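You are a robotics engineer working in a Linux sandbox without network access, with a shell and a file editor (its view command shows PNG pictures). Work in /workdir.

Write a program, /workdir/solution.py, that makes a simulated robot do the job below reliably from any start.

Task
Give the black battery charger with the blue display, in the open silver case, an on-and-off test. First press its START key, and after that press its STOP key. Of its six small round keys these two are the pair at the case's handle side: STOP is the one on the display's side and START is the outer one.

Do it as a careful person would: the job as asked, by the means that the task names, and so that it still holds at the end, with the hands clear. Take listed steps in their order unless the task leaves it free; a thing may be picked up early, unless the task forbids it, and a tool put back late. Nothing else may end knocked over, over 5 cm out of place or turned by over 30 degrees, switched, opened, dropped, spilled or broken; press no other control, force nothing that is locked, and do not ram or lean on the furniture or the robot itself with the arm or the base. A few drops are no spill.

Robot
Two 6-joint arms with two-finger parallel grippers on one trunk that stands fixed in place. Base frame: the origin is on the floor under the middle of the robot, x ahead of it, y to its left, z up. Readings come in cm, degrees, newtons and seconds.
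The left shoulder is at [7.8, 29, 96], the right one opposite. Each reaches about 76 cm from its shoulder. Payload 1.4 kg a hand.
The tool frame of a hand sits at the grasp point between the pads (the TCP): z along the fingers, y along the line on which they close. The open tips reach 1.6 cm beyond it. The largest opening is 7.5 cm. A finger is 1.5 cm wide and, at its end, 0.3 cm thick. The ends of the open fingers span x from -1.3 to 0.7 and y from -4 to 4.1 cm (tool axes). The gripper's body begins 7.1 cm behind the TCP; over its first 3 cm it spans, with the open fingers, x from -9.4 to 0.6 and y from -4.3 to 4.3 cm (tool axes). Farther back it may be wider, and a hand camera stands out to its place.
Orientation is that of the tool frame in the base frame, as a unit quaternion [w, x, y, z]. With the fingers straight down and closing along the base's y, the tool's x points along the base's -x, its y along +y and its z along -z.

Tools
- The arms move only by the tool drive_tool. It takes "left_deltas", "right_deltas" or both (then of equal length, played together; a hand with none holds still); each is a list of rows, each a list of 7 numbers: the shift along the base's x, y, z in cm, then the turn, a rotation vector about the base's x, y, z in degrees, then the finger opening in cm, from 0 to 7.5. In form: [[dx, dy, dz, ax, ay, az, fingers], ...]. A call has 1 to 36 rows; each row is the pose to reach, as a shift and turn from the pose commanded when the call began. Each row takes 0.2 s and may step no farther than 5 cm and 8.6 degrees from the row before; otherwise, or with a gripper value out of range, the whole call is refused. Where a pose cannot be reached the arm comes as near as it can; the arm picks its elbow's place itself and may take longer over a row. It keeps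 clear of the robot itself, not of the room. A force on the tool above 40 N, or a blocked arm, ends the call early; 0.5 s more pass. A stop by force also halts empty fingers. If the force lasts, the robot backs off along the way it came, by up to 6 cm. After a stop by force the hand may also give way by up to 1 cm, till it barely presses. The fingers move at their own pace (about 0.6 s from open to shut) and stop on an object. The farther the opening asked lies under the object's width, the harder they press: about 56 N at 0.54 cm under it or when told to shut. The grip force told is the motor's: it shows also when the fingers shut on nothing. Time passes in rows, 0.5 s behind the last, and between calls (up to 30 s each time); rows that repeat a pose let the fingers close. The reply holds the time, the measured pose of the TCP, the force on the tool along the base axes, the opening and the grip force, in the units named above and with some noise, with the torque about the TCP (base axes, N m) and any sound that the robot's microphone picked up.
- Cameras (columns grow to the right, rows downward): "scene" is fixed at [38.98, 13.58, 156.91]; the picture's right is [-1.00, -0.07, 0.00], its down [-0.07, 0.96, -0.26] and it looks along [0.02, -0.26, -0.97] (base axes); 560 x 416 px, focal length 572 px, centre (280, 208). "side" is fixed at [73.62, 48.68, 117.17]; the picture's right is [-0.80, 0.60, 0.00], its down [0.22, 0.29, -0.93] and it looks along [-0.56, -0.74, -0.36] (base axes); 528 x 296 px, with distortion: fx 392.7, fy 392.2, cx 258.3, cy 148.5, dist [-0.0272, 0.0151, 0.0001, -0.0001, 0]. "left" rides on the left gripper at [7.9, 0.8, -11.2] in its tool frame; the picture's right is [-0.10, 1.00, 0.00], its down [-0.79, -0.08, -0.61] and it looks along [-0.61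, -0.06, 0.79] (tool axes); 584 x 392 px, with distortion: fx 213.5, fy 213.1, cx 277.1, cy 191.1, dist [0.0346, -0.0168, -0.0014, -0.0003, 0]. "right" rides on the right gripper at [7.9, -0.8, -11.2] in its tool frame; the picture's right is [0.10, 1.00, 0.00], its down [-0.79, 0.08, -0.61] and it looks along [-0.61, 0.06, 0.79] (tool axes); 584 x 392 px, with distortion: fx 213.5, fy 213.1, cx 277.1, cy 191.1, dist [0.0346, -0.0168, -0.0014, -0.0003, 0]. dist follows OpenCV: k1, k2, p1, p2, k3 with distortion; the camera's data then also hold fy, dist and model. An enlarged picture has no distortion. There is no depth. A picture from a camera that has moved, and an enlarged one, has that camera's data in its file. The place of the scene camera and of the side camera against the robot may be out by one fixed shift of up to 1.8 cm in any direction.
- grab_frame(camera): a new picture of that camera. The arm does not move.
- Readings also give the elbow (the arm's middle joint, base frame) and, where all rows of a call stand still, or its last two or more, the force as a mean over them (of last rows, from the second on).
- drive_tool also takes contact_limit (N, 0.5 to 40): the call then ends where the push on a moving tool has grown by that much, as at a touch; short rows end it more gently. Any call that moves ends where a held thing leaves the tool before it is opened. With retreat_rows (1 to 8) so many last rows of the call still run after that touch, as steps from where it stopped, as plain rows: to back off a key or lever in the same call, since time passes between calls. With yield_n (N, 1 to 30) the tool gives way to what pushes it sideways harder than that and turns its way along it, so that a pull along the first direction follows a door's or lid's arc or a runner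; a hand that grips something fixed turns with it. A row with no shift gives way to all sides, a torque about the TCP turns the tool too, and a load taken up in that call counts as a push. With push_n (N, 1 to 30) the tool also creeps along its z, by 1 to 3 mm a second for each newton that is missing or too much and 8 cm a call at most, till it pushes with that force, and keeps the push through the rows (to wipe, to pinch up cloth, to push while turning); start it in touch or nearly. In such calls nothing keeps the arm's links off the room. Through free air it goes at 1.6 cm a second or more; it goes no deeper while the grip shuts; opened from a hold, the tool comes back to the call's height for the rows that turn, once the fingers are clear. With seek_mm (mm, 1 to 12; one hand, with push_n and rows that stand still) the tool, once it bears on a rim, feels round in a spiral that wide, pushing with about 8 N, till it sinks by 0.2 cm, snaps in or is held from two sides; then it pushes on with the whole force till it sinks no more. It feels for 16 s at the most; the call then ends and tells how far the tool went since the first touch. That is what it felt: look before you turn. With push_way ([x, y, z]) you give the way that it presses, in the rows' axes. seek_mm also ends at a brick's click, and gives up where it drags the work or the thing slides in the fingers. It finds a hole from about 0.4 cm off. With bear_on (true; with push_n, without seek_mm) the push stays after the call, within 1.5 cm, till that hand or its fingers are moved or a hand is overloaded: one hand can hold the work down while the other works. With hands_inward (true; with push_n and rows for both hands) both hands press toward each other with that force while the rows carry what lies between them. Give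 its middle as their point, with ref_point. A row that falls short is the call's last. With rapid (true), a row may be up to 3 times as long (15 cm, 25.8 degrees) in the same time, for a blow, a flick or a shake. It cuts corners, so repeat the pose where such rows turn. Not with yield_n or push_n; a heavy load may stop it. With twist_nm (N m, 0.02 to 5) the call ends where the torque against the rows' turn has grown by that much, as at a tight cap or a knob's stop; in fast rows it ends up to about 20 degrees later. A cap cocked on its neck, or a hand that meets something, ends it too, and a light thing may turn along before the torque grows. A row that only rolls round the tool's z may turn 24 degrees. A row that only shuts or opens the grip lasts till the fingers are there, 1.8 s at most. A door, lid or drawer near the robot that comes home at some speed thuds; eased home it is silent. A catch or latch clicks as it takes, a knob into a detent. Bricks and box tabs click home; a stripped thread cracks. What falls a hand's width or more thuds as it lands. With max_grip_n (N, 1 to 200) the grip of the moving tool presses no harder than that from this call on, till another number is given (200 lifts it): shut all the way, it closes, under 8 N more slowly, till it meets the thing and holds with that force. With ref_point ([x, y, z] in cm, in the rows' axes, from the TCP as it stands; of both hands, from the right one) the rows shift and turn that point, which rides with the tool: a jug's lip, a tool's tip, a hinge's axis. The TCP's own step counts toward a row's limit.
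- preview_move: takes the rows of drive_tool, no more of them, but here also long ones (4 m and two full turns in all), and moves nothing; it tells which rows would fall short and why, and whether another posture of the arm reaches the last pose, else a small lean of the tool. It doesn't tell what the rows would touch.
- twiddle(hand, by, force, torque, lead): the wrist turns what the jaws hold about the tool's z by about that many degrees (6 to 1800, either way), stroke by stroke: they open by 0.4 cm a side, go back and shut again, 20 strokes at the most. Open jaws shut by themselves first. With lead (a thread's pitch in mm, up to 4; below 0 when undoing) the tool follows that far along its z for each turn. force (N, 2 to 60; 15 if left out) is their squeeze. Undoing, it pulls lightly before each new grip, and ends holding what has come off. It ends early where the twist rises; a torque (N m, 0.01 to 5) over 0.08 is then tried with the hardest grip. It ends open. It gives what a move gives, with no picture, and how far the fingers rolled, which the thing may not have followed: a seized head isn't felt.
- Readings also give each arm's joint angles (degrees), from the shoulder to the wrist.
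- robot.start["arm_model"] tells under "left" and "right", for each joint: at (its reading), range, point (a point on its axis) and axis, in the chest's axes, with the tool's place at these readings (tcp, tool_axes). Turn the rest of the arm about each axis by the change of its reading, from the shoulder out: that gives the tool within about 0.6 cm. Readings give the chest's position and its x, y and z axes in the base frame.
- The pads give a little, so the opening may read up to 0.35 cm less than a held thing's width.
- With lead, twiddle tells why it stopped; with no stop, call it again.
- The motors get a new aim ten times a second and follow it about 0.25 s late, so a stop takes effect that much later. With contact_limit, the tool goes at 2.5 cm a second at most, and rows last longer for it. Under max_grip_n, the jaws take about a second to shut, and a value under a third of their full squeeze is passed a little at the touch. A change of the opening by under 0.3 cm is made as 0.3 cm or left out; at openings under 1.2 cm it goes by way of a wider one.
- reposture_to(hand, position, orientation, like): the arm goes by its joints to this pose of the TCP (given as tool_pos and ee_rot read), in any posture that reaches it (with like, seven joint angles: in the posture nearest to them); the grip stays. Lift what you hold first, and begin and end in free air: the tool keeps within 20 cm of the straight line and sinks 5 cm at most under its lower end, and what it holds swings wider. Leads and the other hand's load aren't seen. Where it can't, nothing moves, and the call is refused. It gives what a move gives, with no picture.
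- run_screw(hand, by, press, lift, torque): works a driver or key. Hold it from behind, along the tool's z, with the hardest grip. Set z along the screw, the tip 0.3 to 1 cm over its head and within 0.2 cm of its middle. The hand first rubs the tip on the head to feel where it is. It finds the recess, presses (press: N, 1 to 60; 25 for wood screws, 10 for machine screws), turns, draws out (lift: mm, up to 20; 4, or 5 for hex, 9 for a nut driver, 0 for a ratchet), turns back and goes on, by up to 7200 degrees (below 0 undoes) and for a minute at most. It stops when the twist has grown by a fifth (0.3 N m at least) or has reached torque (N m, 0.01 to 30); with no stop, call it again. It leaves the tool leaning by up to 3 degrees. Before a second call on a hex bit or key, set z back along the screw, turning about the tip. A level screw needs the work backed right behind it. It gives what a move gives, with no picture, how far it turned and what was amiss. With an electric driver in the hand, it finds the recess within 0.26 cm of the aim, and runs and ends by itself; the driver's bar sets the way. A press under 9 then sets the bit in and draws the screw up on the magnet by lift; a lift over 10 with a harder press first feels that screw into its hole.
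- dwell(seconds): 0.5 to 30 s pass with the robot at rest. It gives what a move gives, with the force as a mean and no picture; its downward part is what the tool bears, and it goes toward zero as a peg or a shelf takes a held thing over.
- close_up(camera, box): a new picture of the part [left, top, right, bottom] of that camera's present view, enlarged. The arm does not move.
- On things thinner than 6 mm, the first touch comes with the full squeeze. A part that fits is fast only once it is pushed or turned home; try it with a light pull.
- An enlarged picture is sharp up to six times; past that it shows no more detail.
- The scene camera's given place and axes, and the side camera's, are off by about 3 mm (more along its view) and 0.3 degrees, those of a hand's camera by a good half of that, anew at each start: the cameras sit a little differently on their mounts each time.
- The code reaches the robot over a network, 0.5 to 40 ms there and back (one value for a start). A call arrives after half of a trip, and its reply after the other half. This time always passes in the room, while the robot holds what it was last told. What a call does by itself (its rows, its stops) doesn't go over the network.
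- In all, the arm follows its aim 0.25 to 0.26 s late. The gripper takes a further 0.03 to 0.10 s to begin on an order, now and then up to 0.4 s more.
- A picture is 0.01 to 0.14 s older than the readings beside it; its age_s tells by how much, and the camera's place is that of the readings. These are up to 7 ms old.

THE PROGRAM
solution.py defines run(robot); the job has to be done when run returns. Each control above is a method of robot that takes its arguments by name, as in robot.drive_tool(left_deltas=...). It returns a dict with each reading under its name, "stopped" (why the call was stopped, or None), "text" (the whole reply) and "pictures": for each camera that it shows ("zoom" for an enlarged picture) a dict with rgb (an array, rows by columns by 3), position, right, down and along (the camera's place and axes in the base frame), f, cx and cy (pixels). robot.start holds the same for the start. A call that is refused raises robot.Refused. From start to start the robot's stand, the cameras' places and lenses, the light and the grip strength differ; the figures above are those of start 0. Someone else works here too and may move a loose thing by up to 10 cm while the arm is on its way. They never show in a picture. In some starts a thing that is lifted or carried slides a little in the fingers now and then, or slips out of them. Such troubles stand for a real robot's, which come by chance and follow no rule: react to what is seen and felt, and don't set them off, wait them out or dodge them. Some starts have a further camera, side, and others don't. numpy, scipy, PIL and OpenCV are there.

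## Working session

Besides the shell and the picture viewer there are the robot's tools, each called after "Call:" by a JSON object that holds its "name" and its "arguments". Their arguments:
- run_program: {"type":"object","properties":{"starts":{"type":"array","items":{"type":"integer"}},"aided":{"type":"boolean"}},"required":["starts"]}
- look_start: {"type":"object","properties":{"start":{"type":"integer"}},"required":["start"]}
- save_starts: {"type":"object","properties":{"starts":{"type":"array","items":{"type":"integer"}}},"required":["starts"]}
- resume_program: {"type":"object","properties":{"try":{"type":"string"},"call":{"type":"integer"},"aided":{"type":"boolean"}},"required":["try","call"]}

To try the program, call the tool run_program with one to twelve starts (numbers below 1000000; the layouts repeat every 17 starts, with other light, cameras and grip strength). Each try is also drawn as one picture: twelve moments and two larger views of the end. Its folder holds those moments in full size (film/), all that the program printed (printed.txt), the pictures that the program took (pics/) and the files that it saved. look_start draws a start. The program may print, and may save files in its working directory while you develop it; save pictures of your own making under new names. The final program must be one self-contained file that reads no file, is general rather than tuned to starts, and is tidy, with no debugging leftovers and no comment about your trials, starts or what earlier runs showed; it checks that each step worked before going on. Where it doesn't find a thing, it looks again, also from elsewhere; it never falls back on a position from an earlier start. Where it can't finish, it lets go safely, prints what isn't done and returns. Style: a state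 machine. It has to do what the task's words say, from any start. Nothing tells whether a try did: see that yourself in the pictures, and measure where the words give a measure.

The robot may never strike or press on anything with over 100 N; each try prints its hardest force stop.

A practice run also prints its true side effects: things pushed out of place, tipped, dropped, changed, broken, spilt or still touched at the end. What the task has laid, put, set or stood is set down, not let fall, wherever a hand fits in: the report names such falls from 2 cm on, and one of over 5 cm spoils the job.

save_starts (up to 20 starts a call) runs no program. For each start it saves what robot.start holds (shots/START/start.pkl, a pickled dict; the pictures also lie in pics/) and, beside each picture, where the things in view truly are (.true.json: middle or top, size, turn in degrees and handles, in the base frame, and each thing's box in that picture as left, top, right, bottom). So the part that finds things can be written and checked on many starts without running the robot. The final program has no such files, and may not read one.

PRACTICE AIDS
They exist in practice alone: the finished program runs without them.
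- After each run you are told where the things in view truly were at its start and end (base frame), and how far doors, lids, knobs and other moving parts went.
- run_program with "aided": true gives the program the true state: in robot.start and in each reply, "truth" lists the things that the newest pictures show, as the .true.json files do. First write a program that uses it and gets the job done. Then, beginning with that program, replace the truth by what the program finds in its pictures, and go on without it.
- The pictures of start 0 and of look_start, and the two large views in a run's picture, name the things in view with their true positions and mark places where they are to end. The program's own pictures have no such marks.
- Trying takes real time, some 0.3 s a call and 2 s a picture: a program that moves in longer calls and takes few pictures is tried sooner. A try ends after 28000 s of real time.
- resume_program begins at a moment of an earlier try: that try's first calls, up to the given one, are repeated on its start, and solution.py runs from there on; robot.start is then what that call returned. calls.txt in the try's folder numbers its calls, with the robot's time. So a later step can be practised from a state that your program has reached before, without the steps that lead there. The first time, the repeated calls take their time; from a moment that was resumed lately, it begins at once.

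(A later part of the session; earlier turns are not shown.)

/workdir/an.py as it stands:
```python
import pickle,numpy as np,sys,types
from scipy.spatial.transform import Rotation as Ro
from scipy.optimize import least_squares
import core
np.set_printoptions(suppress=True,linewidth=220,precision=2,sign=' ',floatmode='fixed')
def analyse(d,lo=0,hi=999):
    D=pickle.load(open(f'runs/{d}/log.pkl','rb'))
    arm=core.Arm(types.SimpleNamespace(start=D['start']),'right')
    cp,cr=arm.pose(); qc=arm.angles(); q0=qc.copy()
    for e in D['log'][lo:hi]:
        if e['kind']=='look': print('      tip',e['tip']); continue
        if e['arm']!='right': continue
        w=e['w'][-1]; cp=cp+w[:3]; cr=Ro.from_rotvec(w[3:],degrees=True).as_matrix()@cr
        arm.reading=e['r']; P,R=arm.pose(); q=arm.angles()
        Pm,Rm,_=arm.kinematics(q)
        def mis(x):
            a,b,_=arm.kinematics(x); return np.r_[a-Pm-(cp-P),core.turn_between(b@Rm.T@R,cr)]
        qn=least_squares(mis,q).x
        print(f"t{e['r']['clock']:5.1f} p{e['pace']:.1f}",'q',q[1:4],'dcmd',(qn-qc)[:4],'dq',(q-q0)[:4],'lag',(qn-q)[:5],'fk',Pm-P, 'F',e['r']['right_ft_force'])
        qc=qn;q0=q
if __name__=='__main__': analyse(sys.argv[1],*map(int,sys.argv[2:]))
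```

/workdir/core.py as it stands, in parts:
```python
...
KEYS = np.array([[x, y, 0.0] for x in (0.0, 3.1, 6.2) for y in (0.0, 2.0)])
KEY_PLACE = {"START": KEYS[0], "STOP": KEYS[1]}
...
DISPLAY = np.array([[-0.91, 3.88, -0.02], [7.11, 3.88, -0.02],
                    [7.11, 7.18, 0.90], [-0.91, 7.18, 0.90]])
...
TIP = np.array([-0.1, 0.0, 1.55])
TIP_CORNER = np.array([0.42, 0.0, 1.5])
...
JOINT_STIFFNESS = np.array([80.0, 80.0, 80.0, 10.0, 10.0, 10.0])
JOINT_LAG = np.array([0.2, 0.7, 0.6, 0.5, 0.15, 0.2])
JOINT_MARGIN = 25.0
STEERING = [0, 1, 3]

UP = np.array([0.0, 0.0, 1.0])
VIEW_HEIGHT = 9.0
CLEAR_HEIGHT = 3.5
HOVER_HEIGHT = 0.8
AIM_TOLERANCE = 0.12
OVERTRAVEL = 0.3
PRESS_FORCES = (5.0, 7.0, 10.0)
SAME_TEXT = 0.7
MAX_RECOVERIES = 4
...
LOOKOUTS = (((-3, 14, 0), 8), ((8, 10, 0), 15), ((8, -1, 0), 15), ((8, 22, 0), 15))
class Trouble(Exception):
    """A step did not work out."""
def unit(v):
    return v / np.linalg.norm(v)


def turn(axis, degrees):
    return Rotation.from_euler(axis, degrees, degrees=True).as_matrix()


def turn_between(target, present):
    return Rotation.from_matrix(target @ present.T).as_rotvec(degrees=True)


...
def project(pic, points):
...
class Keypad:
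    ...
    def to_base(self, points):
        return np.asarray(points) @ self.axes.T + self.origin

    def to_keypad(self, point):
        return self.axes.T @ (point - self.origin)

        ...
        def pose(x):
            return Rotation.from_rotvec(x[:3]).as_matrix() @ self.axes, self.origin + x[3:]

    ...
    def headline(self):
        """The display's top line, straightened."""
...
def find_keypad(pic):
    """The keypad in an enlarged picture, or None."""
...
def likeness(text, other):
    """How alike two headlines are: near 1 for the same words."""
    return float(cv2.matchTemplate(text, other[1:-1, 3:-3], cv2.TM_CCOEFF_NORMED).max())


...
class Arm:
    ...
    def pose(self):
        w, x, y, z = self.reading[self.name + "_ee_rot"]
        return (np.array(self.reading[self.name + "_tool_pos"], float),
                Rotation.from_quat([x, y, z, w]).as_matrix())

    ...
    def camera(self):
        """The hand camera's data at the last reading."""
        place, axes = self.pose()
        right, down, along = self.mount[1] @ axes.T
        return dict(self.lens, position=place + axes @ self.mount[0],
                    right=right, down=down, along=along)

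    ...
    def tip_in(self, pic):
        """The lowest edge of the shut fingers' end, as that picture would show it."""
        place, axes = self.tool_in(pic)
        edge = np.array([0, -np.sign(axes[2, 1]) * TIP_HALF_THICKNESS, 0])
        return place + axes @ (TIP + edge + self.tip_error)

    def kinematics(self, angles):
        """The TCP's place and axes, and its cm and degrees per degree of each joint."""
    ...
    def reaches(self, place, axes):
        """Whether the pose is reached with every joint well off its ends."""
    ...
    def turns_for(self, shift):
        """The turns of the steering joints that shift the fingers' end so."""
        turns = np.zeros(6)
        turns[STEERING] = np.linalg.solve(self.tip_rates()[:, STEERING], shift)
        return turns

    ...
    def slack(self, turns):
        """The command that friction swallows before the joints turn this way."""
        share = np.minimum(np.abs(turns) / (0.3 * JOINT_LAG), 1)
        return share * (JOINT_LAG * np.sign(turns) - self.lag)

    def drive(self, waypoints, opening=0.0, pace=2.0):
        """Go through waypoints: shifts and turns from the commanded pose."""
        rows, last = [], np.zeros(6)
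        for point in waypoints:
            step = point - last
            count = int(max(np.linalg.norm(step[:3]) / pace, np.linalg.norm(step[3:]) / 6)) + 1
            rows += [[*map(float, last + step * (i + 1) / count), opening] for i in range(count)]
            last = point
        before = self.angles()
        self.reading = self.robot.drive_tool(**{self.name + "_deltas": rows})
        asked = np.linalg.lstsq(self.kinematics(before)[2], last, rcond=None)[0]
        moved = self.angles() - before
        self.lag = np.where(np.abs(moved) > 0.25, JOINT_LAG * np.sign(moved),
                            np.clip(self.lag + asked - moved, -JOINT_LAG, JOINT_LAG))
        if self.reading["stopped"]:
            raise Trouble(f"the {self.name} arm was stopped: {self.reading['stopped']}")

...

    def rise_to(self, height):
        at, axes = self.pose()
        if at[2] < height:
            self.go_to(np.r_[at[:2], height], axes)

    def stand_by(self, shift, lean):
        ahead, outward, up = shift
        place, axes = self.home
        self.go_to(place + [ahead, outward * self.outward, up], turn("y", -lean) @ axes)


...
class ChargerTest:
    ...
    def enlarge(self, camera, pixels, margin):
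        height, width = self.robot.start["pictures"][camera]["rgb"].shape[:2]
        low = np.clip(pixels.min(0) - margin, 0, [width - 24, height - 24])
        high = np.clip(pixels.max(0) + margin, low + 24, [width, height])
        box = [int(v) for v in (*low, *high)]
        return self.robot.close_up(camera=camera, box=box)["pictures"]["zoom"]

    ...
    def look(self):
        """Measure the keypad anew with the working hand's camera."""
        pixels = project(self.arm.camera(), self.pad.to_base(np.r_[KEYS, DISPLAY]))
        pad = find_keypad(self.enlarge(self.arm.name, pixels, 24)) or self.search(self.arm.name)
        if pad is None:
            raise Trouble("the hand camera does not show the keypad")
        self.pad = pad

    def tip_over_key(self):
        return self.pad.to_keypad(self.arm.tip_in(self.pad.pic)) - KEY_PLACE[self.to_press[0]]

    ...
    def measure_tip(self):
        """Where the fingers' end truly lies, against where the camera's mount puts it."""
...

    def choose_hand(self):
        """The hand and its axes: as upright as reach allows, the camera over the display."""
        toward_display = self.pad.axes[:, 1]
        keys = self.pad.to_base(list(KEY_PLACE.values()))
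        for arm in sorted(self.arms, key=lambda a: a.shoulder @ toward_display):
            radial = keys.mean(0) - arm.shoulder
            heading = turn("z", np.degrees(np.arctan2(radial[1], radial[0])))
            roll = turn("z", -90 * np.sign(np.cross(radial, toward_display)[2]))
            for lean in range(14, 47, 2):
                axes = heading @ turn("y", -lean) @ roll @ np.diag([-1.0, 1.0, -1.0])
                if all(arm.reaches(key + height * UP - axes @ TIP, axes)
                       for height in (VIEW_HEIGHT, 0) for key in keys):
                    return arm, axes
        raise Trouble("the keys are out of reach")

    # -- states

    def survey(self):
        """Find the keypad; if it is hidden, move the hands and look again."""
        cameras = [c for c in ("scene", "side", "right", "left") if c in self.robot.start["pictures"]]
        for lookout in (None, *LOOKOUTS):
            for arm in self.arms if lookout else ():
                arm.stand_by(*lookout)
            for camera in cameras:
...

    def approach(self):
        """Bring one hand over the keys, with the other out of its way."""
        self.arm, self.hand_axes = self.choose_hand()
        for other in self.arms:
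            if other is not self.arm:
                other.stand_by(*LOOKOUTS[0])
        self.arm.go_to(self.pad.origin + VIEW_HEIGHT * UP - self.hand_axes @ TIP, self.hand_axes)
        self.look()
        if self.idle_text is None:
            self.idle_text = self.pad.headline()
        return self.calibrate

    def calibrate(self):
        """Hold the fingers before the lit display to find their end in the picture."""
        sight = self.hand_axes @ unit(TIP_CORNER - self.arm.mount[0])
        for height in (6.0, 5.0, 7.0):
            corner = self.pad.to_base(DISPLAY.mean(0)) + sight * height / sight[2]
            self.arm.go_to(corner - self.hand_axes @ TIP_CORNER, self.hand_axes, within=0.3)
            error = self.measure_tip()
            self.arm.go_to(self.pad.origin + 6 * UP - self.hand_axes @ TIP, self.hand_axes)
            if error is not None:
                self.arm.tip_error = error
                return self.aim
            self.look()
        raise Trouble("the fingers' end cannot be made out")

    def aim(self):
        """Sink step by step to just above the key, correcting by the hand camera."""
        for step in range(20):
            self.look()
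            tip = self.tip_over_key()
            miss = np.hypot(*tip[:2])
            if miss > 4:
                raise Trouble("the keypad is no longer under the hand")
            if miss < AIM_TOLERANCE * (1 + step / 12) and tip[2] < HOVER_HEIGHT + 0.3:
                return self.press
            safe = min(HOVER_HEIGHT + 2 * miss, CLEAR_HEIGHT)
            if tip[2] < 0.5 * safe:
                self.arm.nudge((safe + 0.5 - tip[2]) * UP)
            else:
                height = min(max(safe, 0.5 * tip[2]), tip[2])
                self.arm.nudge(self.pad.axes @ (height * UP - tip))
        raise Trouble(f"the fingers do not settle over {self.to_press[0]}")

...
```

View /workdir/runs/009_start5/film.png

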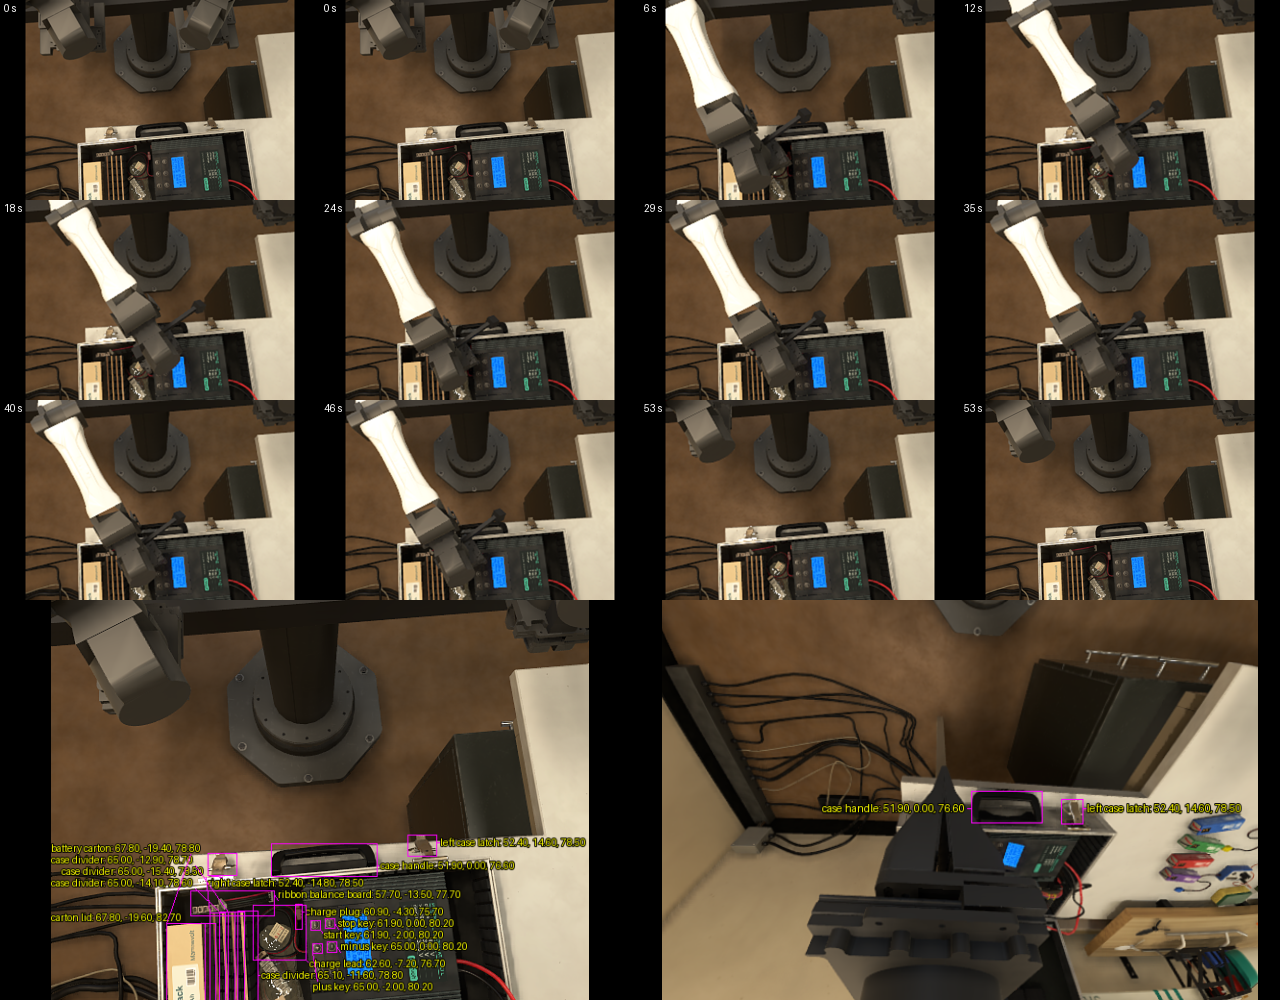

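```bash
cd /workdir && python - <<'EOF'
s=open('core.py').read()
s=s.replace('''JOINT_MARGIN = 25.0
STEERING = [0, 1, 3]
''','''STEERING = [0, 1, 3]
SHOULDER = 1

# Room kept to the joints' ends. A nearly straight elbow makes the arm unsteady.
JOINT_MARGIN = np.array([15.0, 15.0, 48.0, 15.0, 15.0, 15.0])
''')
s=s.replace("JOINT_LAG = np.array([0.2, 0.7, 0.6, 0.5, 0.15, 0.2])","JOINT_LAG = np.array([0.2, 0.6, 0.6, 0.4, 0.15, 0.2])")

a=s.index("    def drive(self, waypoints"); b=s.index("    def rise_to(self, height):")
s=s[:a]+'''    def drive(self, *legs, opening=0.0):
        """Ease through legs: each a shift and turn from the commanded pose, and its rows."""
        rows, last = [], np.zeros(6)
        for point, least in legs:
            step = point - last
            count = max(least, int(np.linalg.norm(step[:3]) / 2) + 1, int(np.linalg.norm(step[3:]) / 5) + 1)
            shares = (1 - np.cos(np.linspace(0, np.pi, min(count, 36) + 1)[1:])) / 2
            rows += [[*map(float, last + share * step), opening] for share in shares]
            last = point
        before = self.angles()
        self.reading = self.robot.drive_tool(**{self.name + "_deltas": rows})
        asked = np.linalg.lstsq(self.kinematics(before)[2], last, rcond=None)[0]
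        moved = self.angles() - before
        self.lag = np.where(np.abs(moved) > 0.25, JOINT_LAG * np.sign(moved),
                            np.clip(self.lag + asked - moved, -JOINT_LAG, JOINT_LAG))
        if self.reading["stopped"]:
            raise Trouble(f"the {self.name} arm was stopped: {self.reading['stopped']}")

    def waypoint(self, command):
        """The shift and turn that go with a change of the commanded joint angles."""
        angles = self.angles() + self.lag
        (place, axes, _), (new_place, new_axes, _) = map(self.kinematics, (angles, angles + command))
        return np.r_[new_place - place, turn_between(new_axes, axes)]

    def nudge(self, shift):
        """A fine move. The shoulder turns back only to lift, as its slack is wide."""
        turns = self.turns_for(shift)
        if shift @ UP < 0.5:
            turns[SHOULDER] = max(turns[SHOULDER], 0)
        self.drive((self.waypoint(turns + self.slack(turns)), 6))

    def stroke(self, way, gap, force):
        """Touch what lies a gap away, press it and draw straight back; tells of a click."""
        inward, outward = self.turns_for(gap * way), self.turns_for(-CLEAR_HEIGHT * way)
        give = self.give(force * way)
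        touching = self.waypoint(inward + self.slack(inward))
        loaded = self.waypoint(inward + give + self.slack(give))
        unloaded = self.waypoint(inward + self.slack(outward))
        clear = self.waypoint(inward + self.slack(outward) + outward)
        self.drive((touching, 7))
        heard = str(self.reading.get("heard"))
        self.drive((loaded - touching, LOAD_ROWS))
        heard += str(self.reading.get("heard"))
        self.drive((unloaded - loaded, 3), (clear - loaded, 4))
        return "click" in heard

    def grip(self, opening):
        self.drive((np.zeros(6), 5), opening=opening)

    def go_to(self, place, axes, within=1.5):
        for _ in range(4):
            at, at_axes = self.pose()
            way = np.r_[place - at, turn_between(axes, at_axes)]
            if np.linalg.norm(way[:3]) < within and np.linalg.norm(way[3:]) < 3:
                return
            self.drive((way, 6))
        if np.linalg.norm(place - self.pose()[0]) > 2.5:
            raise Trouble(f"the {self.name} hand does not get to its place")

'''+s[b:]
s=s.replace("OVERTRAVEL = 0.3\n","OVERTRAVEL = 0.3\nLOAD_ROWS = 3\n")

a=s.index("    def choose_hand(self):"); b=s.index("    # -- states")
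s=s[:a]+'''    def place_over(self, key, height, axes):
        """The TCP's place for the fingers' end at a height over a key."""
        return self.pad.to_base(KEY_PLACE[key]) + height * UP - axes @ TIP

    def place_before_display(self, arm, height, axes):
        """The TCP's place at which the hand camera sees the display behind the fingers' end."""
        sight = axes @ unit(TIP_CORNER - arm.mount[0])
        return self.pad.to_base(DISPLAY.mean(0)) + sight * height / sight[2] - axes @ TIP_CORNER

    def choose_hand(self, arms):
        """The hand and its axes: as upright as reach allows, the camera over the display."""
        toward_display = self.pad.axes[:, 1]
        for arm in sorted(arms, key=lambda a: a.shoulder @ toward_display):
            radial = self.pad.to_base(KEYS[:2].mean(0)) - arm.shoulder
            heading = turn("z", np.degrees(np.arctan2(radial[1], radial[0])))
            roll = turn("z", -90 * np.sign(np.cross(radial, toward_display)[2]))
            for lean in range(14, 43, 2):
                axes = heading @ turn("y", -lean) @ roll @ np.diag([-1.0, 1.0, -1.0])
                places = [self.place_before_display(arm, SIGHT_HEIGHTS[0], axes),
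                          self.place_over("START", VIEW_HEIGHT, axes),
                          *(self.place_over(key, 0, axes) for key in KEY_PLACE)]
                if all(arm.reaches(place, axes) for place in places):
                    return arm, axes
        raise Trouble("the keys are out of reach")

'''+s[b:]
s=s.replace("VIEW_HEIGHT = 9.0\n","VIEW_HEIGHT = 9.0\nSIGHT_HEIGHTS = (6.0, 5.0, 7.0)\nREADY_HEIGHT = 6.0\n")

a=s.index("    def approach(self):"); b=s.index("    def aim(self):")
s=s[:a]+'''    def approach(self):
        """Bring one hand over the keys, with the other out of its way."""
        self.arm, self.hand_axes = self.choose_hand(self.arms)
        for other in self.arms:
            if other is not self.arm:
                other.stand_by(*LOOKOUTS[0])
        self.arm.go_to(self.place_over("START", VIEW_HEIGHT, self.hand_axes), self.hand_axes)
        self.look()
        _, self.hand_axes = self.choose_hand([self.arm])
        if self.idle_text is None:
            self.idle_text = self.pad.headline()
        return self.calibrate

    def calibrate(self):
        """Hold the fingers before the lit display to find their end in the picture."""
        arm, axes = self.arm, self.hand_axes
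        for height in SIGHT_HEIGHTS:
            arm.go_to(self.place_before_display(arm, height, axes), axes, within=0.4)
            error = self.measure_tip()
            arm.go_to(self.place_over(self.to_press[0], READY_HEIGHT, axes), axes)
            if error is not None:
                arm.tip_error = error
                return self.aim
            self.look()
        raise Trouble("the fingers' end cannot be made out")

'''+s[b:]
open('core.py','w').write(s)
EOF
cat > dbg.py <<'EOF'


# ---- development hooks
import pickle
def _wrap(cls, name, after):
    f = getattr(cls, name)
    def g(self, *a, **k):
        r = f(self, *a, **k)
        after(self, r, *a, **k)
        return r
    g.__name__ = name
    setattr(cls, name, g)

import sys
_job, _log = [], []
def _drive(s, r, *legs, opening=0.0):
    tip = None
    if sys._getframe(2).f_code.co_name == "stroke" and len(legs) == 1:
        j = _job[0]
        pad = j.pad
        pixels = project(s.camera(), pad.to_base(np.r_[KEYS, DISPLAY]))
        p = find_keypad(j.enlarge(s.name, pixels, 24))
        tip = (p.to_keypad(s.tip_in(p.pic)) - KEY_PLACE[j.to_press[0]]).round(2) if p else None
        print(" |", tip, s.reading.get("heard"), s.reading[s.name + "_ft_force"][2], end="")
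    _log.append(dict(kind="drive", arm=s.name, w=[np.array(x[0]) for x in legs], pace=legs[0][1], tip=tip, lag=s.lag.copy(),
                     r={k: v for k, v in s.reading.items() if k not in ("pictures", "truth", "text")}))

def _end(s, r):
    pickle.dump(dict(start={k: v for k, v in s.robot.start.items() if k != "truth"}, log=_log), open("log.pkl", "wb"))

_wrap(ChargerTest, "__init__", lambda s, r, robot: _job.append(s))
_wrap(Arm, "drive", _drive)
_wrap(ChargerTest, "report", _end)
_wrap(ChargerTest, "look", lambda s, r: _log.append(dict(kind="look", tip=s.tip_over_key())))
_wrap(ChargerTest, "calibrate", lambda s, r: print("CAL", s.arm.tip_error.round(2)))
_wrap(ChargerTest, "check", lambda s, r: print(" CHECK", round(likeness(s.pad.headline(), s.idle_text), 2)))
EOF
cat core.py dbg.py > solution.py && python -c "import solution"
```

```text
(no output)
```

Call:
{"name": "run_program", "arguments": {"starts": [5,8,4], "aided": true}}

```text
start 5: the program ran to its end; ended at 61 s after 57 calls; force stops 0; side effects: none; picture: runs/013_start5/film.png
truly, at the start (base frame, cm): start key middle [61.9, -2.0, 80.2], slid to -0.0 (shut 0.0, open 0.2); stop key middle [61.9, 0.0, 80.2], slid to -0.0 (shut 0.0, open 0.2); left case latch middle [52.4, 14.6, 78.5], turned to 146.0 degrees (shut 0.0, open 146.0); case handle middle [51.9, 0.0, 76.6], turned to 33.0 degrees (shut 33.0, open 165.0); right case latch middle [52.4, -14.8, 78.5], turned to 146.0 degrees (shut 0.0, open 146.0); ribbon balance board middle [57.7, -13.5, 77.7], turned -90.0 degrees; minus key middle [65.0, 0.0, 80.2], slid to -0.0 (shut 0.0, open 0.2); battery charger middle [65.4, 6.7, 78.2], turned -90.0 degrees; charge plug middle [60.9, -4.3, 75.7],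 turned 154.0 degrees; plus key middle [65.0, -2.0, 80.2], slid to -0.0 (shut 0.0, open 0.2); charge lead middle [62.6, -7.2, 76.7]; case divider middle [65.0, -14.1, 78.6], turned -90.0 degrees; case divider middle [65.0, -15.4, 78.5], turned -90.0 degrees; case divider middle [65.0, -12.9, 78.7], turned -90.0 degrees; case divider middle [65.1, -11.6, 78.8], turned -90.0 degrees; mode key middle [68.1, 0.0, 80.2], slid to -0.0 (shut 0.0, open 0.2)
truly, at the end (base frame, cm): start key middle [61.9, -2.0, 80.2], slid to -0.0 (shut 0.0, open 0.2); stop key middle [61.9, 0.0, 80.2], slid to -0.0 (shut 0.0, open 0.2); right case latch middle [52.4, -14.8, 78.5], turned to 146.0 degrees (shut 0.0, open 146.0); left case latch middle [52.4, 14.6, 78.5], turned to 146.0 degrees (shut 0.0, open 146.0); case handle middle [51.9, 0.0, 76.6], turned to 33.0 degrees (shut 33.0, open 165.0); ribbon balance board middle [57.7, -13.5, 77.7], turned -90.0 degrees; charge plug middle [60.9, -4.3, 75.7], turned 168.0 degrees; case divider middle [65.0, -14.1, 78.6], turned -90.0 degrees; case divider middle [65.0, -15.4, 78.5], turned -90.0 degrees; case divider middle [65.0, -12.9, 78.7], turned -90.0 degrees; charge lead middle [62.6, -7.2, 76.7]; case divider middle [65.1, -11.6, 78.8], turned -90.0 degrees; carton lid middle [67.8, -19.6, 82.7], turned to -0.0 degrees (shut 0.0, open 130.0); plus key middle [65.0, -2.0, 80.2], slid to -0.0 (shut 0.0, open 0.2); minus key middle [65.0, 0.0, 80.2], slid to -0.0 (shut 0.0, open 0.2); battery carton middle [67.8, -19.4, 78.8], turned -90.0 degrees
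truly, parts that move: start key slides from 0 (shut) to 2 (open) mm: -0 at the start, -0 to 1.5 on the way, -0 at the end; stop key slides from 0 (shut) to 2 (open) mm: -0 at the start, -0 to 1.5 on the way, -0 at the end; left case latch turns from 0 (shut) to 146 (open) degrees: 146 at the start, 146 to 146 on the way, 146 at the end; case handle turns from 33 (shut) to 165 (open) degrees: 33 at the start, 33 to 33 on the way, 33 at the end; right case latch turns from 0 (shut) to 146 (open) degrees: 146 at the start, 146 to 146 on the way, 146 at the end; minus key slides from 0 (shut) to 2 (open) mm: -0 at the start, -0 to -0 on the way, -0 at the end; plus key slides from 0 (shut) to 2 (open) mm: -0 at the start, -0 to -0 on the way, -0 at the end; mode key slides from 0 (shut) to 2 (open) mm: -0 at the start, -0 to -0 on the way, -0 at the end
CAL [ 0.16 -0.07 -0.24]
 | [0.33 0.06 0.03] None 1.7 | [ 0.28  0.02 -0.15] click, click 7.5 CHECK 0.35
 | [0.09 0.1  0.07] None 0.8 | [ 0.01  0.06 -0.15] click 7.3 CHECK 0.99
Done: START and then STOP were pressed, and the display answered to both.

start 8: the program ran to its end; ended at 51 s after 49 calls; force stops 0; side effects: none; picture: runs/013_start8/film.png
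truly, at the start (base frame, cm): start key middle [61.9, -2.0, 80.2], slid to -0.0 (shut 0.0, open 0.2); stop key middle [61.9, 0.0, 80.2], slid to -0.0 (shut 0.0, open 0.2); left case latch middle [52.4, 14.6, 78.5], turned to 146.0 degrees (shut 0.0, open 146.0); right case latch middle [52.4, -14.8, 78.5], turned to 146.0 degrees (shut 0.0, open 146.0); case handle middle [51.9, 0.0, 76.6], turned to 33.0 degrees (shut 33.0, open 165.0); ribbon balance board middle [57.7, -13.5, 77.7], turned -90.0 degrees; charge plug middle [60.9, -4.3, 75.7], turned 154.0 degrees; charge lead middle [62.6, -7.2, 76.7]; minus key middle [65.0, 0.0, 80.2], slid to -0.0 (shut 0.0, open 0.2); battery charger middle [65.4, 6.7, 78.2], turned -90.0 degrees; case divider middle [65.0, -12.9, 78.7], turned -90.0 degrees; case divider middle [65.0, -14.1, 78.6], turned -90.0 degrees; case divider middle [65.1, -11.6, 78.8], turned -90.0 degrees; case divider middle [65.0, -15.4, 78.5], turned -90.0 degrees; plus key middle [65.0, -2.0, 80.2], slid to -0.0 (shut 0.0, open 0.2); carton lid middle [67.8, -19.6, 82.7], turned to -0.0 degrees (shut 0.0, open 130.0)
truly, at the end (base frame, cm): start key middle [61.9, -2.0, 80.2], slid to -0.0 (shut 0.0, open 0.2); stop key middle [61.9, 0.0, 80.2], slid to -0.0 (shut 0.0, open 0.2); right case latch middle [52.4, -14.8, 78.5], turned to 146.0 degrees (shut 0.0, open 146.0); left case latch middle [52.4, 14.6, 78.5], turned to 146.0 degrees (shut 0.0, open 146.0); case handle middle [51.9, 0.0, 76.6], turned to 33.0 degrees (shut 33.0, open 165.0); ribbon balance board middle [57.7, -13.5, 77.7], turned -90.0 degrees; charge plug middle [60.9, -4.3, 75.7], turned 168.0 degrees; charge lead middle [62.6, -7.2, 76.7]; case divider middle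 [65.0, -12.9, 78.7], turned -90.0 degrees; case divider middle [65.0, -14.1, 78.6], turned -90.0 degrees; case divider middle [65.1, -11.6, 78.8], turned -90.0 degrees; case divider middle [65.0, -15.4, 78.5], turned -90.0 degrees; plus key middle [65.0, -2.0, 80.2], slid to -0.0 (shut 0.0, open 0.2); minus key middle [65.0, 0.0, 80.2], slid to -0.0 (shut 0.0, open 0.2); carton lid middle [67.8, -19.6, 82.7], turned to -0.0 degrees (shut 0.0, open 130.0); battery carton middle [67.8, -19.4, 78.8], turned -90.0 degrees
truly, parts that move: start key slides from 0 (shut) to 2 (open) mm: -0 at the start, -0 to 1.5 on the way, -0 at the end; stop key slides from 0 (shut) to 2 (open) mm: -0 at the start, -0 to 1.5 on the way, -0 at the end; left case latch turns from 0 (shut) to 146 (open) degrees: 146 at the start, 146 to 146 on the way, 146 at the end; right case latch turns from 0 (shut) to 146 (open) degrees: 146 at the start, 146 to 146 on the way, 146 at the end; case handle turns from 33 (shut) to 165 (open) degrees: 33 at the start, 33 to 33 on the way, 33 at the end; minus key slides from 0 (shut) to 2 (open) mm: -0 at the start, -0 to -0 on the way, -0 at the end; plus key slides from 0 (shut) to 2 (open) mm: -0 at the start, -0 to -0 on the way, -0 at the end; carton lid turns from 0 (shut) to 130 (open) degrees: -0 at the start, -0 to -0 on the way, -0 at the end
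CAL [-0.02  0.07  0.25]
 | [0.18 0.14 0.03] None 1.5 | [ 0.12  0.11 -0.12] click, click 7.4 CHECK 0.34
 | [0.1  0.06 0.05] None 2.2 | [ 0.07  0.04 -0.11] click, click 5.5 CHECK 1.0
Done: START and then STOP were pressed, and the display answered to both.

start 4: the program ran to its end; ended at 45 s after 43 calls; force stops 0; side effects: none; picture: runs/013_start4/film.png
truly, at the start (base frame, cm): start key middle [56.9, -2.0, 80.2], slid to -0.0 (shut 0.0, open 0.2); stop key middle [56.9, 0.0, 80.2], slid to -0.0 (shut 0.0, open 0.2); left case latch middle [47.4, 14.6, 78.5], turned to 146.0 degrees (shut 0.0, open 146.0); right case latch middle [47.4, -14.8, 78.5], turned to 146.0 degrees (shut 0.0, open 146.0); case handle middle [46.9, 0.0, 76.6], turned to 33.0 degrees (shut 33.0, open 165.0); ribbon balance board middle [52.7, -13.5, 77.7], turned -90.0 degrees; charge plug middle [55.9, -4.3, 75.7], turned 154.0 degrees; charge lead middle [57.6, -7.2, 76.7]; case divider middle [60.0, -12.9, 78.7], turned -90.0 degrees; case divider middle [60.0, -14.1, 78.6], turned -90.0 degrees; case divider middle [60.1, -11.6, 78.8], turned -90.0 degrees; case divider middle [60.0, -15.4, 78.5], turned -90.0 degrees; battery charger middle [60.4, 6.7, 78.2], turned -90.0 degrees; carton lid middle [62.8, -19.6, 82.7], turned to -0.0 degrees (shut 0.0, open 130.0); plus key middle [60.0, -2.0, 80.2], slid to -0.0 (shut 0.0, open 0.2); minus key middle [60.0, 0.0, 80.2], slid to -0.0 (shut 0.0, open 0.2)
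truly, at the end (base frame, cm): start key middle [56.9, -2.0, 80.2], slid to -0.0 (shut 0.0, open 0.2); stop key middle [56.9, 0.0, 80.2], slid to -0.0 (shut 0.0, open 0.2); right case latch middle [47.4, -14.8, 78.5], turned to 146.0 degrees (shut 0.0, open 146.0); left case latch middle [47.4, 14.6, 78.5], turned to 146.0 degrees (shut 0.0, open 146.0); case handle middle [46.9, 0.0, 76.6], turned to 33.0 degrees (shut 33.0, open 165.0); ribbon balance board middle [52.7, -13.5, 77.7], turned -90.0 degrees; charge plug middle [55.9, -4.3, 75.7], turned 169.0 degrees; charge lead middle [57.6, -7.2, 76.7]; case divider middle [60.0, -12.9, 78.7], turned -90.0 degrees; case divider middle [60.0, -14.1, 78.6], turned -90.0 degrees; case divider middle [60.1, -11.6, 78.8], turned -90.0 degrees; case divider middle [60.0, -15.4, 78.5], turned -90.0 degrees; plus key middle [60.0, -2.0, 80.2], slid to -0.0 (shut 0.0, open 0.2); carton lid middle [62.8, -19.6, 82.7], turned to -0.0 degrees (shut 0.0, open 130.0); minus key middle [60.0, 0.0, 80.2], slid to -0.0 (shut 0.0, open 0.2); battery carton middle [62.8, -19.4, 78.8], turned -90.0 degrees
truly, parts that move: start key slides from 0 (shut) to 2 (open) mm: -0 at the start, -0 to 1.5 on the way, -0 at the end; stop key slides from 0 (shut) to 2 (open) mm: -0 at the start, -0 to 1.5 on the way, -0 at the end; left case latch turns from 0 (shut) to 146 (open) degrees: 146 at the start, 146 to 146 on the way, 146 at the end; right case latch turns from 0 (shut) to 146 (open) degrees: 146 at the start, 146 to 146 on the way, 146 at the end; case handle turns from 33 (shut) to 165 (open) degrees: 33 at the start, 33 to 33 on the way, 33 at the end; carton lid turns from 0 (shut) to 130 (open) degrees: -0 at the start,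 -0 to -0 on the way, -0 at the end; plus key slides from 0 (shut) to 2 (open) mm: -0 at the start, -0 to -0 on the way, -0 at the end; minus key slides from 0 (shut) to 2 (open) mm: -0 at the start, -0 to -0 on the way, -0 at the end
CAL [ 0.02 -0.08 -0.24]
 | [ 0.01 -0.09 -0.04] click 2.0 | [ 0.02 -0.09 -0.13] None 6.1 CHECK 0.35
 | [0.18 0.07 0.  ] None 3.1 | [ 0.14  0.03 -0.15] click, click 5.9 CHECK 1.0
Done: START and then STOP were pressed, and the display answered to both.
```

```bash
cd /workdir && python an.py 013_start5 | cut -c1-150; echo; python an.py 013_start8 | cut -c1-150
```

```text
t  6.6 p6.0 q [ 53.00  50.60  41.90] dcmd [ -6.21  43.72 -32.58 -43.48] dq [ -6.50  42.80 -31.90 -43.90] lag [ 0.29  0.92 -0.68  0.42  0.32] fk [-0.04
      tip [ 0.43 -1.91  8.60]
t  8.6 p6.0 q [ 54.10  56.00  33.20] dcmd [  9.75  -0.37   7.10 -10.17] dq [ 9.80  1.10  5.40 -8.70] lag [ 0.24 -0.55  1.03 -1.05  0.22] fk [-0.03 -0.
t 10.3 p6.0 q [ 52.80  59.10  30.60] dcmd [ 0.04 -1.58  1.98 -1.68] dq [ 0.10 -1.30  3.10 -2.60] lag [ 0.18 -0.83 -0.10 -0.13  0.22] fk [-0.04  0.03 -
t 12.0 p6.0 q [ 52.40  58.50  30.90] dcmd [-0.14 -0.19 -1.19  0.93] dq [-0.10 -0.40 -0.60  0.30] lag [ 0.14 -0.63 -0.69  0.50 -0.04] fk [ 0.00 -0.02 -
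t 13.8 p5.0 q [ 52.30  58.60  31.10] dcmd [ 0.04 -0.07  0.06 -0.00] dq [ 0.00 -0.10  0.10  0.20] lag [ 0.18 -0.59 -0.73  0.29  0.17] fk [-0.03  0.00 -
t 15.5 p5.0 q [ 52.30  58.60  31.10] dcmd [-0.03  0.08 -0.16  0.18] dq [ 0.00  0.00  0.00  0.00] lag [ 0.15 -0.51 -0.89  0.47  0.20] fk [-0.01 -0.04 -
t 17.2 p6.0 q [ 52.00  58.60  30.30] dcmd [-8.34  1.00 -0.27 -0.61] dq [-7.90 -0.30  0.00 -0.80] lag [-0.29  0.79 -1.17  0.66 -0.41] fk [-0.02 -0.04 -
      tip [ 0.50  0.67  7.07]
t 19.1 p6.0 q [ 56.40  57.60  31.70] dcmd [-0.45  4.76 -0.60  1.23] dq [-0.50  4.40 -1.00  1.40] lag [-0.24  1.14 -0.77  0.49 -0.19] fk [ 0.04 -0.01 -
      tip [-0.15 -0.14  2.87]
t 20.9 p6.0 q [ 58.90  56.70  30.40] dcmd [ 0.21  1.79 -0.09 -2.42] dq [ 0.10  2.50 -0.90 -1.30] lag [-0.13  0.43  0.04 -0.63 -0.19] fk [ 0.02 -0.06 -
      tip [ 0.22 -0.00  1.20]
t 22.8 p6.0 q [ 59.00  56.80  30.60] dcmd [ 0.43 -0.08  0.17  1.31] dq [ 0.20  0.10  0.10  0.20] lag [ 0.10  0.25  0.11  0.48 -0.05] fk [-0.04 -0.01 -
      tip [ 0.16 -0.03  1.05]
t 24.6 p6.0 q [ 59.00  57.70  30.80] dcmd [ 0.13  0.03 -0.20  0.58] dq [ 0.10  0.00  0.90  0.20] lag [ 0.13  0.28 -0.99  0.86 -0.01] fk [-0.00 -0.04  
      tip [-0.51 -0.13  0.29]
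t 26.5 p6.0 q [ 57.50  56.20  33.00] dcmd [ 0.02 -3.14 -0.25  1.50] dq [ 0.00 -1.50 -1.50  2.20] lag [ 0.15 -1.36  0.25  0.15 -0.08] fk [-0.02 -0.03 -
      tip [-0.32 -0.06  2.24]
t 28.3 p6.0 q [ 57.70  56.30  31.30] dcmd [-0.48  2.27  0.07 -2.52] dq [-0.20  0.20  0.10 -1.70] lag [-0.13  0.71  0.23 -0.67 -0.06] fk [ 0.00 -0.04 -
      tip [ 0.24  0.15  2.50]
t 30.2 p6.0 q [ 58.60  56.40  30.40] dcmd [-0.12  1.04  0.15 -0.27] dq [-0.10  0.90  0.10 -0.90] lag [-0.15  0.85  0.27 -0.03  0.03] fk [-0.04  0.02 -
      tip [ 0.34  0.16  1.73]
t 32.0 p6.0 q [ 58.90  56.60  31.90] dcmd [-0.07  0.11 -0.27  1.91] dq [-0.10  0.30  0.20  1.50] lag [-0.12  0.66 -0.20  0.38  0.15] fk [ 0.05 -0.04  
      tip [-0.36 -0.18  0.91]
t 33.9 p6.0 q [ 59.00  56.70  30.60] dcmd [ 0.25  0.04  0.33 -2.17] dq [ 0.10  0.10  0.10 -1.30] lag [ 0.03  0.60  0.04 -0.49  0.04] fk [-0.05  0.03  
      tip [ 0.11 -0.02  1.03]
t 36.0 p7.0 q [ 60.40  56.50  29.30] dcmd [-0.23  1.71 -0.26 -1.10] dq [-0.10  1.40 -0.20 -1.30] lag [-0.10  0.91 -0.02 -0.29  0.01] fk [-0.00 -0.04 -
t 37.2 p3.0 q [ 60.50  57.20  28.50] dcmd [-0.15  2.13  2.50  3.94] dq [ 0.00  0.10  0.70 -0.80] lag [-0.25  2.94  1.79  4.45  1.46] fk [ 0.04 -0.02  
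t 39.5 p3.0 q [ 56.60  57.10  32.40] dcmd [ 0.58 -7.51 -2.31  0.03] dq [ 0.20 -3.90 -0.10  3.90] lag [ 0.13 -0.67 -0.42  0.59  0.21] fk [ 0.03 -0.04  
      tip [-0.26 -0.18  2.66]
      tip [-0.29 -2.19  2.65]
t 41.5 p6.0 q [ 57.10  57.00  28.90] dcmd [ 1.86  2.00  0.09 -4.56] dq [ 1.70  0.50 -0.10 -3.50] lag [ 0.29  0.83 -0.23 -0.48  0.04] fk [-0.07  0.03 -
      tip [ 0.10 -0.13  3.10]
t 43.4 p6.0 q [ 58.70  57.60  27.10] dcmd [ 0.06  1.78 -0.12 -1.19] dq [ 0.20  1.60  0.60 -1.80] lag [ 0.15  1.01 -0.95  0.13 -0.05] fk [-0.02  0.00  
      tip [ 0.13 -0.02  1.47]
t 45.2 p6.0 q [ 59.20  57.20  26.80] dcmd [ 0.13  0.49 -0.08 -0.12] dq [ 0.10  0.50 -0.40 -0.30] lag [ 0.19  1.00 -0.63  0.31 -0.14] fk [ 0.01  0.01 -
      tip [ 0.22  0.11  1.27]
t 47.1 p6.0 q [ 59.30  57.10  28.10] dcmd [-0.05 -0.01  0.03  1.60] dq [ 0.00  0.10 -0.10  1.30] lag [ 0.14  0.89 -0.50  0.62  0.00] fk [ 0.01 -0.02 -
      tip [-0.21 -0.03  0.95]
t 49.0 p6.0 q [ 59.70  57.20  26.90] dcmd [-0.32  0.15  0.04 -1.37] dq [-0.10  0.40  0.10 -1.20] lag [-0.08  0.64 -0.56  0.45 -0.23] fk [-0.05 -0.00 -
      tip [ 0.09  0.10  0.73]
t 51.0 p7.0 q [ 60.40  57.40  26.10] dcmd [-0.05  1.12  0.23 -1.32] dq [-0.20  0.70  0.20 -0.80] lag [ 0.07  1.06 -0.53 -0.07 -0.01] fk [-0.01 -0.02 -
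t 52.5 p3.0 q [ 60.80  57.50  26.20] dcmd [-0.10  2.30  2.27  4.56] dq [ 0.10  0.40  0.10  0.10] lag [-0.13  2.96  1.64  4.39  1.55] fk [-0.05  0.01 -
t 54.7 p3.0 q [ 57.00  57.20  29.70] dcmd [ 0.53 -7.53 -2.42 -0.19] dq [ 0.30 -3.80 -0.30  3.50] lag [ 0.11 -0.77 -0.48  0.70 -0.08] fk [ 0.01 -0.01  
      tip [-0.44  0.03  2.68]
t 56.5 p6.0 q [ 55.20  47.90  40.50] dcmd [ 0.00 -1.23 -9.27 10.48] dq [ 0.00 -1.80 -9.30 10.80] lag [ 0.11 -0.19 -0.45  0.39 -0.03] fk [ 0.01  0.01 -
t 60.9 p6.0 q [ 10.90  81.00  85.90] dcmd [  2.83 -44.54  33.67  45.99] dq [  2.80 -44.30  33.10  45.40] lag [ 0.14 -0.43  0.13  0.98  0.13] fk [ 0.01

t  6.4 p6.0 q [ 53.00  50.10  42.50] dcmd [ -8.28  39.22 -41.78 -30.63] dq [ -8.30  38.20 -41.00 -30.90] lag [ 0.02  1.02 -0.78  0.27  0.28] fk [ 0.03
      tip [-0.72 -0.34  9.41]
t  8.3 p6.0 q [ 54.10  56.60  31.50] dcmd [  8.14   0.40   7.88 -11.85] dq [  7.90   1.10   6.50 -11.00] lag [ 0.26  0.32  0.61 -0.58  0.44] fk [ 0.05
t 10.1 p5.0 q [ 54.10  57.30  31.00] dcmd [-0.02 -0.05  0.00  0.08] dq [ 0.00  0.00  0.70 -0.50] lag [ 0.24  0.28 -0.09 -0.01  0.44] fk [ 0.03 -0.04  
t 11.8 p5.0 q [ 54.10  57.40  31.00] dcmd [ 0.02 -0.03  0.17 -0.09] dq [ 0.10  0.00  0.10  0.00] lag [ 0.16  0.25 -0.02 -0.10  0.16] fk [-0.01 -0.02 -
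t 13.5 p6.0 q [ 53.80  58.50  29.70] dcmd [-8.14  0.23  0.35 -0.93] dq [-7.70 -0.30  1.10 -1.30] lag [-0.28  0.78 -0.77  0.27 -0.30] fk [-0.03  0.02 -
      tip [ 0.64  0.48  5.71]
t 15.4 p6.0 q [ 57.80  57.30  31.50] dcmd [-0.35  3.94 -0.58  1.73] dq [-0.50  4.00 -1.20  1.80] lag [-0.13  0.72 -0.15  0.20  0.17] fk [ 0.04 -0.05  
      tip [-0.10 -0.23  2.00]
t 17.2 p6.0 q [ 58.50  57.30  29.80] dcmd [ 0.55  0.97  0.15 -2.08] dq [ 0.30  0.70  0.00 -1.70] lag [ 0.11  0.99  0.00 -0.18 -0.01] fk [-0.01 -0.04 -
      tip [ 0.38 -0.06  1.73]
t 19.1 p6.0 q [ 58.80  57.30  30.70] dcmd [ 0.17 -0.02  0.05  1.54] dq [ 0.10  0.30  0.00  0.90] lag [ 0.18  0.67  0.05  0.46 -0.04] fk [ 0.03 -0.05 -
      tip [-0.05 -0.20  1.15]
t 20.9 p6.0 q [ 59.00  57.20  30.20] dcmd [ 0.22  0.05  0.06 -1.28] dq [ 0.10  0.20 -0.10 -0.50] lag [ 0.30  0.52  0.21 -0.32  0.03] fk [ 0.00 -0.00 -
      tip [ 0.12 -0.08  1.11]
t 22.8 p6.0 q [ 59.10  57.20  31.00] dcmd [ 0.07 -0.04  0.12  0.97] dq [ 0.10  0.10  0.00  0.80] lag [ 0.28  0.38  0.34 -0.15 -0.04] fk [-0.02 -0.03 -
      tip [-0.21 -0.11  0.85]
t 24.6 p6.0 q [ 59.10  57.40  29.90] dcmd [ 0.06  0.31 -0.07 -1.51] dq [ 0.10  0.00  0.20 -1.10] lag [ 0.24  0.69  0.07 -0.56 -0.04] fk [-0.02  0.01 -
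      tip [ 0.04  0.08  0.93]
t 26.7 p7.0 q [ 60.20  57.40  28.70] dcmd [-0.27  1.45 -0.16 -0.93] dq [-0.10  1.10  0.00 -1.20] lag [ 0.07  1.04 -0.09 -0.29 -0.03] fk [-0.03 -0.01  
t 27.9 p3.0 q [ 60.50  57.70  28.50] dcmd [-0.22  2.24  2.48  4.07] dq [-0.10  0.30  0.30 -0.20] lag [-0.05  2.98  2.09  3.98  1.66] fk [-0.03 -0.03 -
t 30.2 p3.0 q [ 57.00  57.20  32.60] dcmd [ 0.63 -7.47 -2.37 -0.19] dq [ 0.40 -3.50 -0.50  4.10] lag [ 0.18 -0.99  0.21 -0.30 -0.13] fk [ 0.01  0.01 -
      tip [-0.56  0.11  2.47]
      tip [-0.56 -1.88  2.46]
t 32.1 p6.0 q [ 57.30  57.90  27.40] dcmd [ 1.39  2.02  0.27 -5.10] dq [ 1.30  0.30  0.70 -5.20] lag [ 0.26  0.73 -0.21 -0.20 -0.14] fk [ 0.01 -0.06 -
      tip [ 0.30 -0.06  3.04]
t 34.0 p6.0 q [ 59.10  57.30  27.10] dcmd [ 0.11  1.55 -0.25 -0.26] dq [ 0.10  1.80 -0.60 -0.30] lag [ 0.28  0.48  0.14 -0.16 -0.09] fk [ 0.02  0.00  
      tip [ 0.19  0.04  1.52]
t 35.8 p6.0 q [ 59.20  57.40  27.90] dcmd [ 0.02  0.29  0.03  1.09] dq [ 0.00  0.10  0.10  0.80] lag [ 0.29  0.67  0.07  0.13 -0.05] fk [ 0.00 -0.03 -
      tip [-0.14 -0.09  1.21]
t 37.7 p6.0 q [ 59.20  57.70  26.80] dcmd [ 0.00  0.13  0.15 -1.54] dq [ 0.00  0.00  0.30 -1.10] lag [ 0.30  0.80 -0.08 -0.30 -0.09] fk [ 0.00 -0.04 -
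      tip [ 0.11  0.03  1.26]
t 39.5 p6.0 q [ 59.50  57.50  27.10] dcmd [ 0.00  0.28 -0.21  1.17] dq [ 0.00  0.30 -0.20  0.30] lag [ 0.30  0.78 -0.09  0.56 -0.04] fk [ 0.02 -0.05 -
      tip [ 0.02  0.01  1.02]
t 41.5 p7.0 q [ 60.60  57.60  25.90] dcmd [-0.35  1.33  0.25 -2.20] dq [-0.10  1.10  0.10 -1.20] lag [ 0.05  1.01  0.05 -0.44 -0.08] fk [ 0.02 -0.06  
t 42.8 p3.0 q [ 60.90  57.70  25.80] dcmd [-0.08  2.02  1.44  4.46] dq [ 0.00  0.30  0.10 -0.10] lag [-0.03  2.73  1.39  4.12  1.43] fk [ 0.01  0.04  
t 45.1 p3.0 q [ 58.00  57.00  30.30] dcmd [ 0.51 -7.16 -1.42 -0.50] dq [ 0.20 -2.90 -0.70  4.50] lag [ 0.28 -1.53  0.67 -0.88 -0.04] fk [ 0.00 -0.03 -
      tip [-0.64 -0.16  2.02]
t 47.1 p6.0 q [ 56.00  47.40  40.90] dcmd [ -0.00  -1.41 -10.04  11.44] dq [ 0.10 -2.00 -9.60 10.60] lag [ 0.18 -0.93  0.23 -0.04 -0.27] fk [ 0.04 -0.
t 51.0 p6.0 q [ 15.40  88.90  75.00] dcmd [  5.94 -40.31  41.63  34.23] dq [  5.80 -40.60  41.50  34.10] lag [ 0.32 -0.65  0.36  0.09  0.17] fk [ 0.03
```

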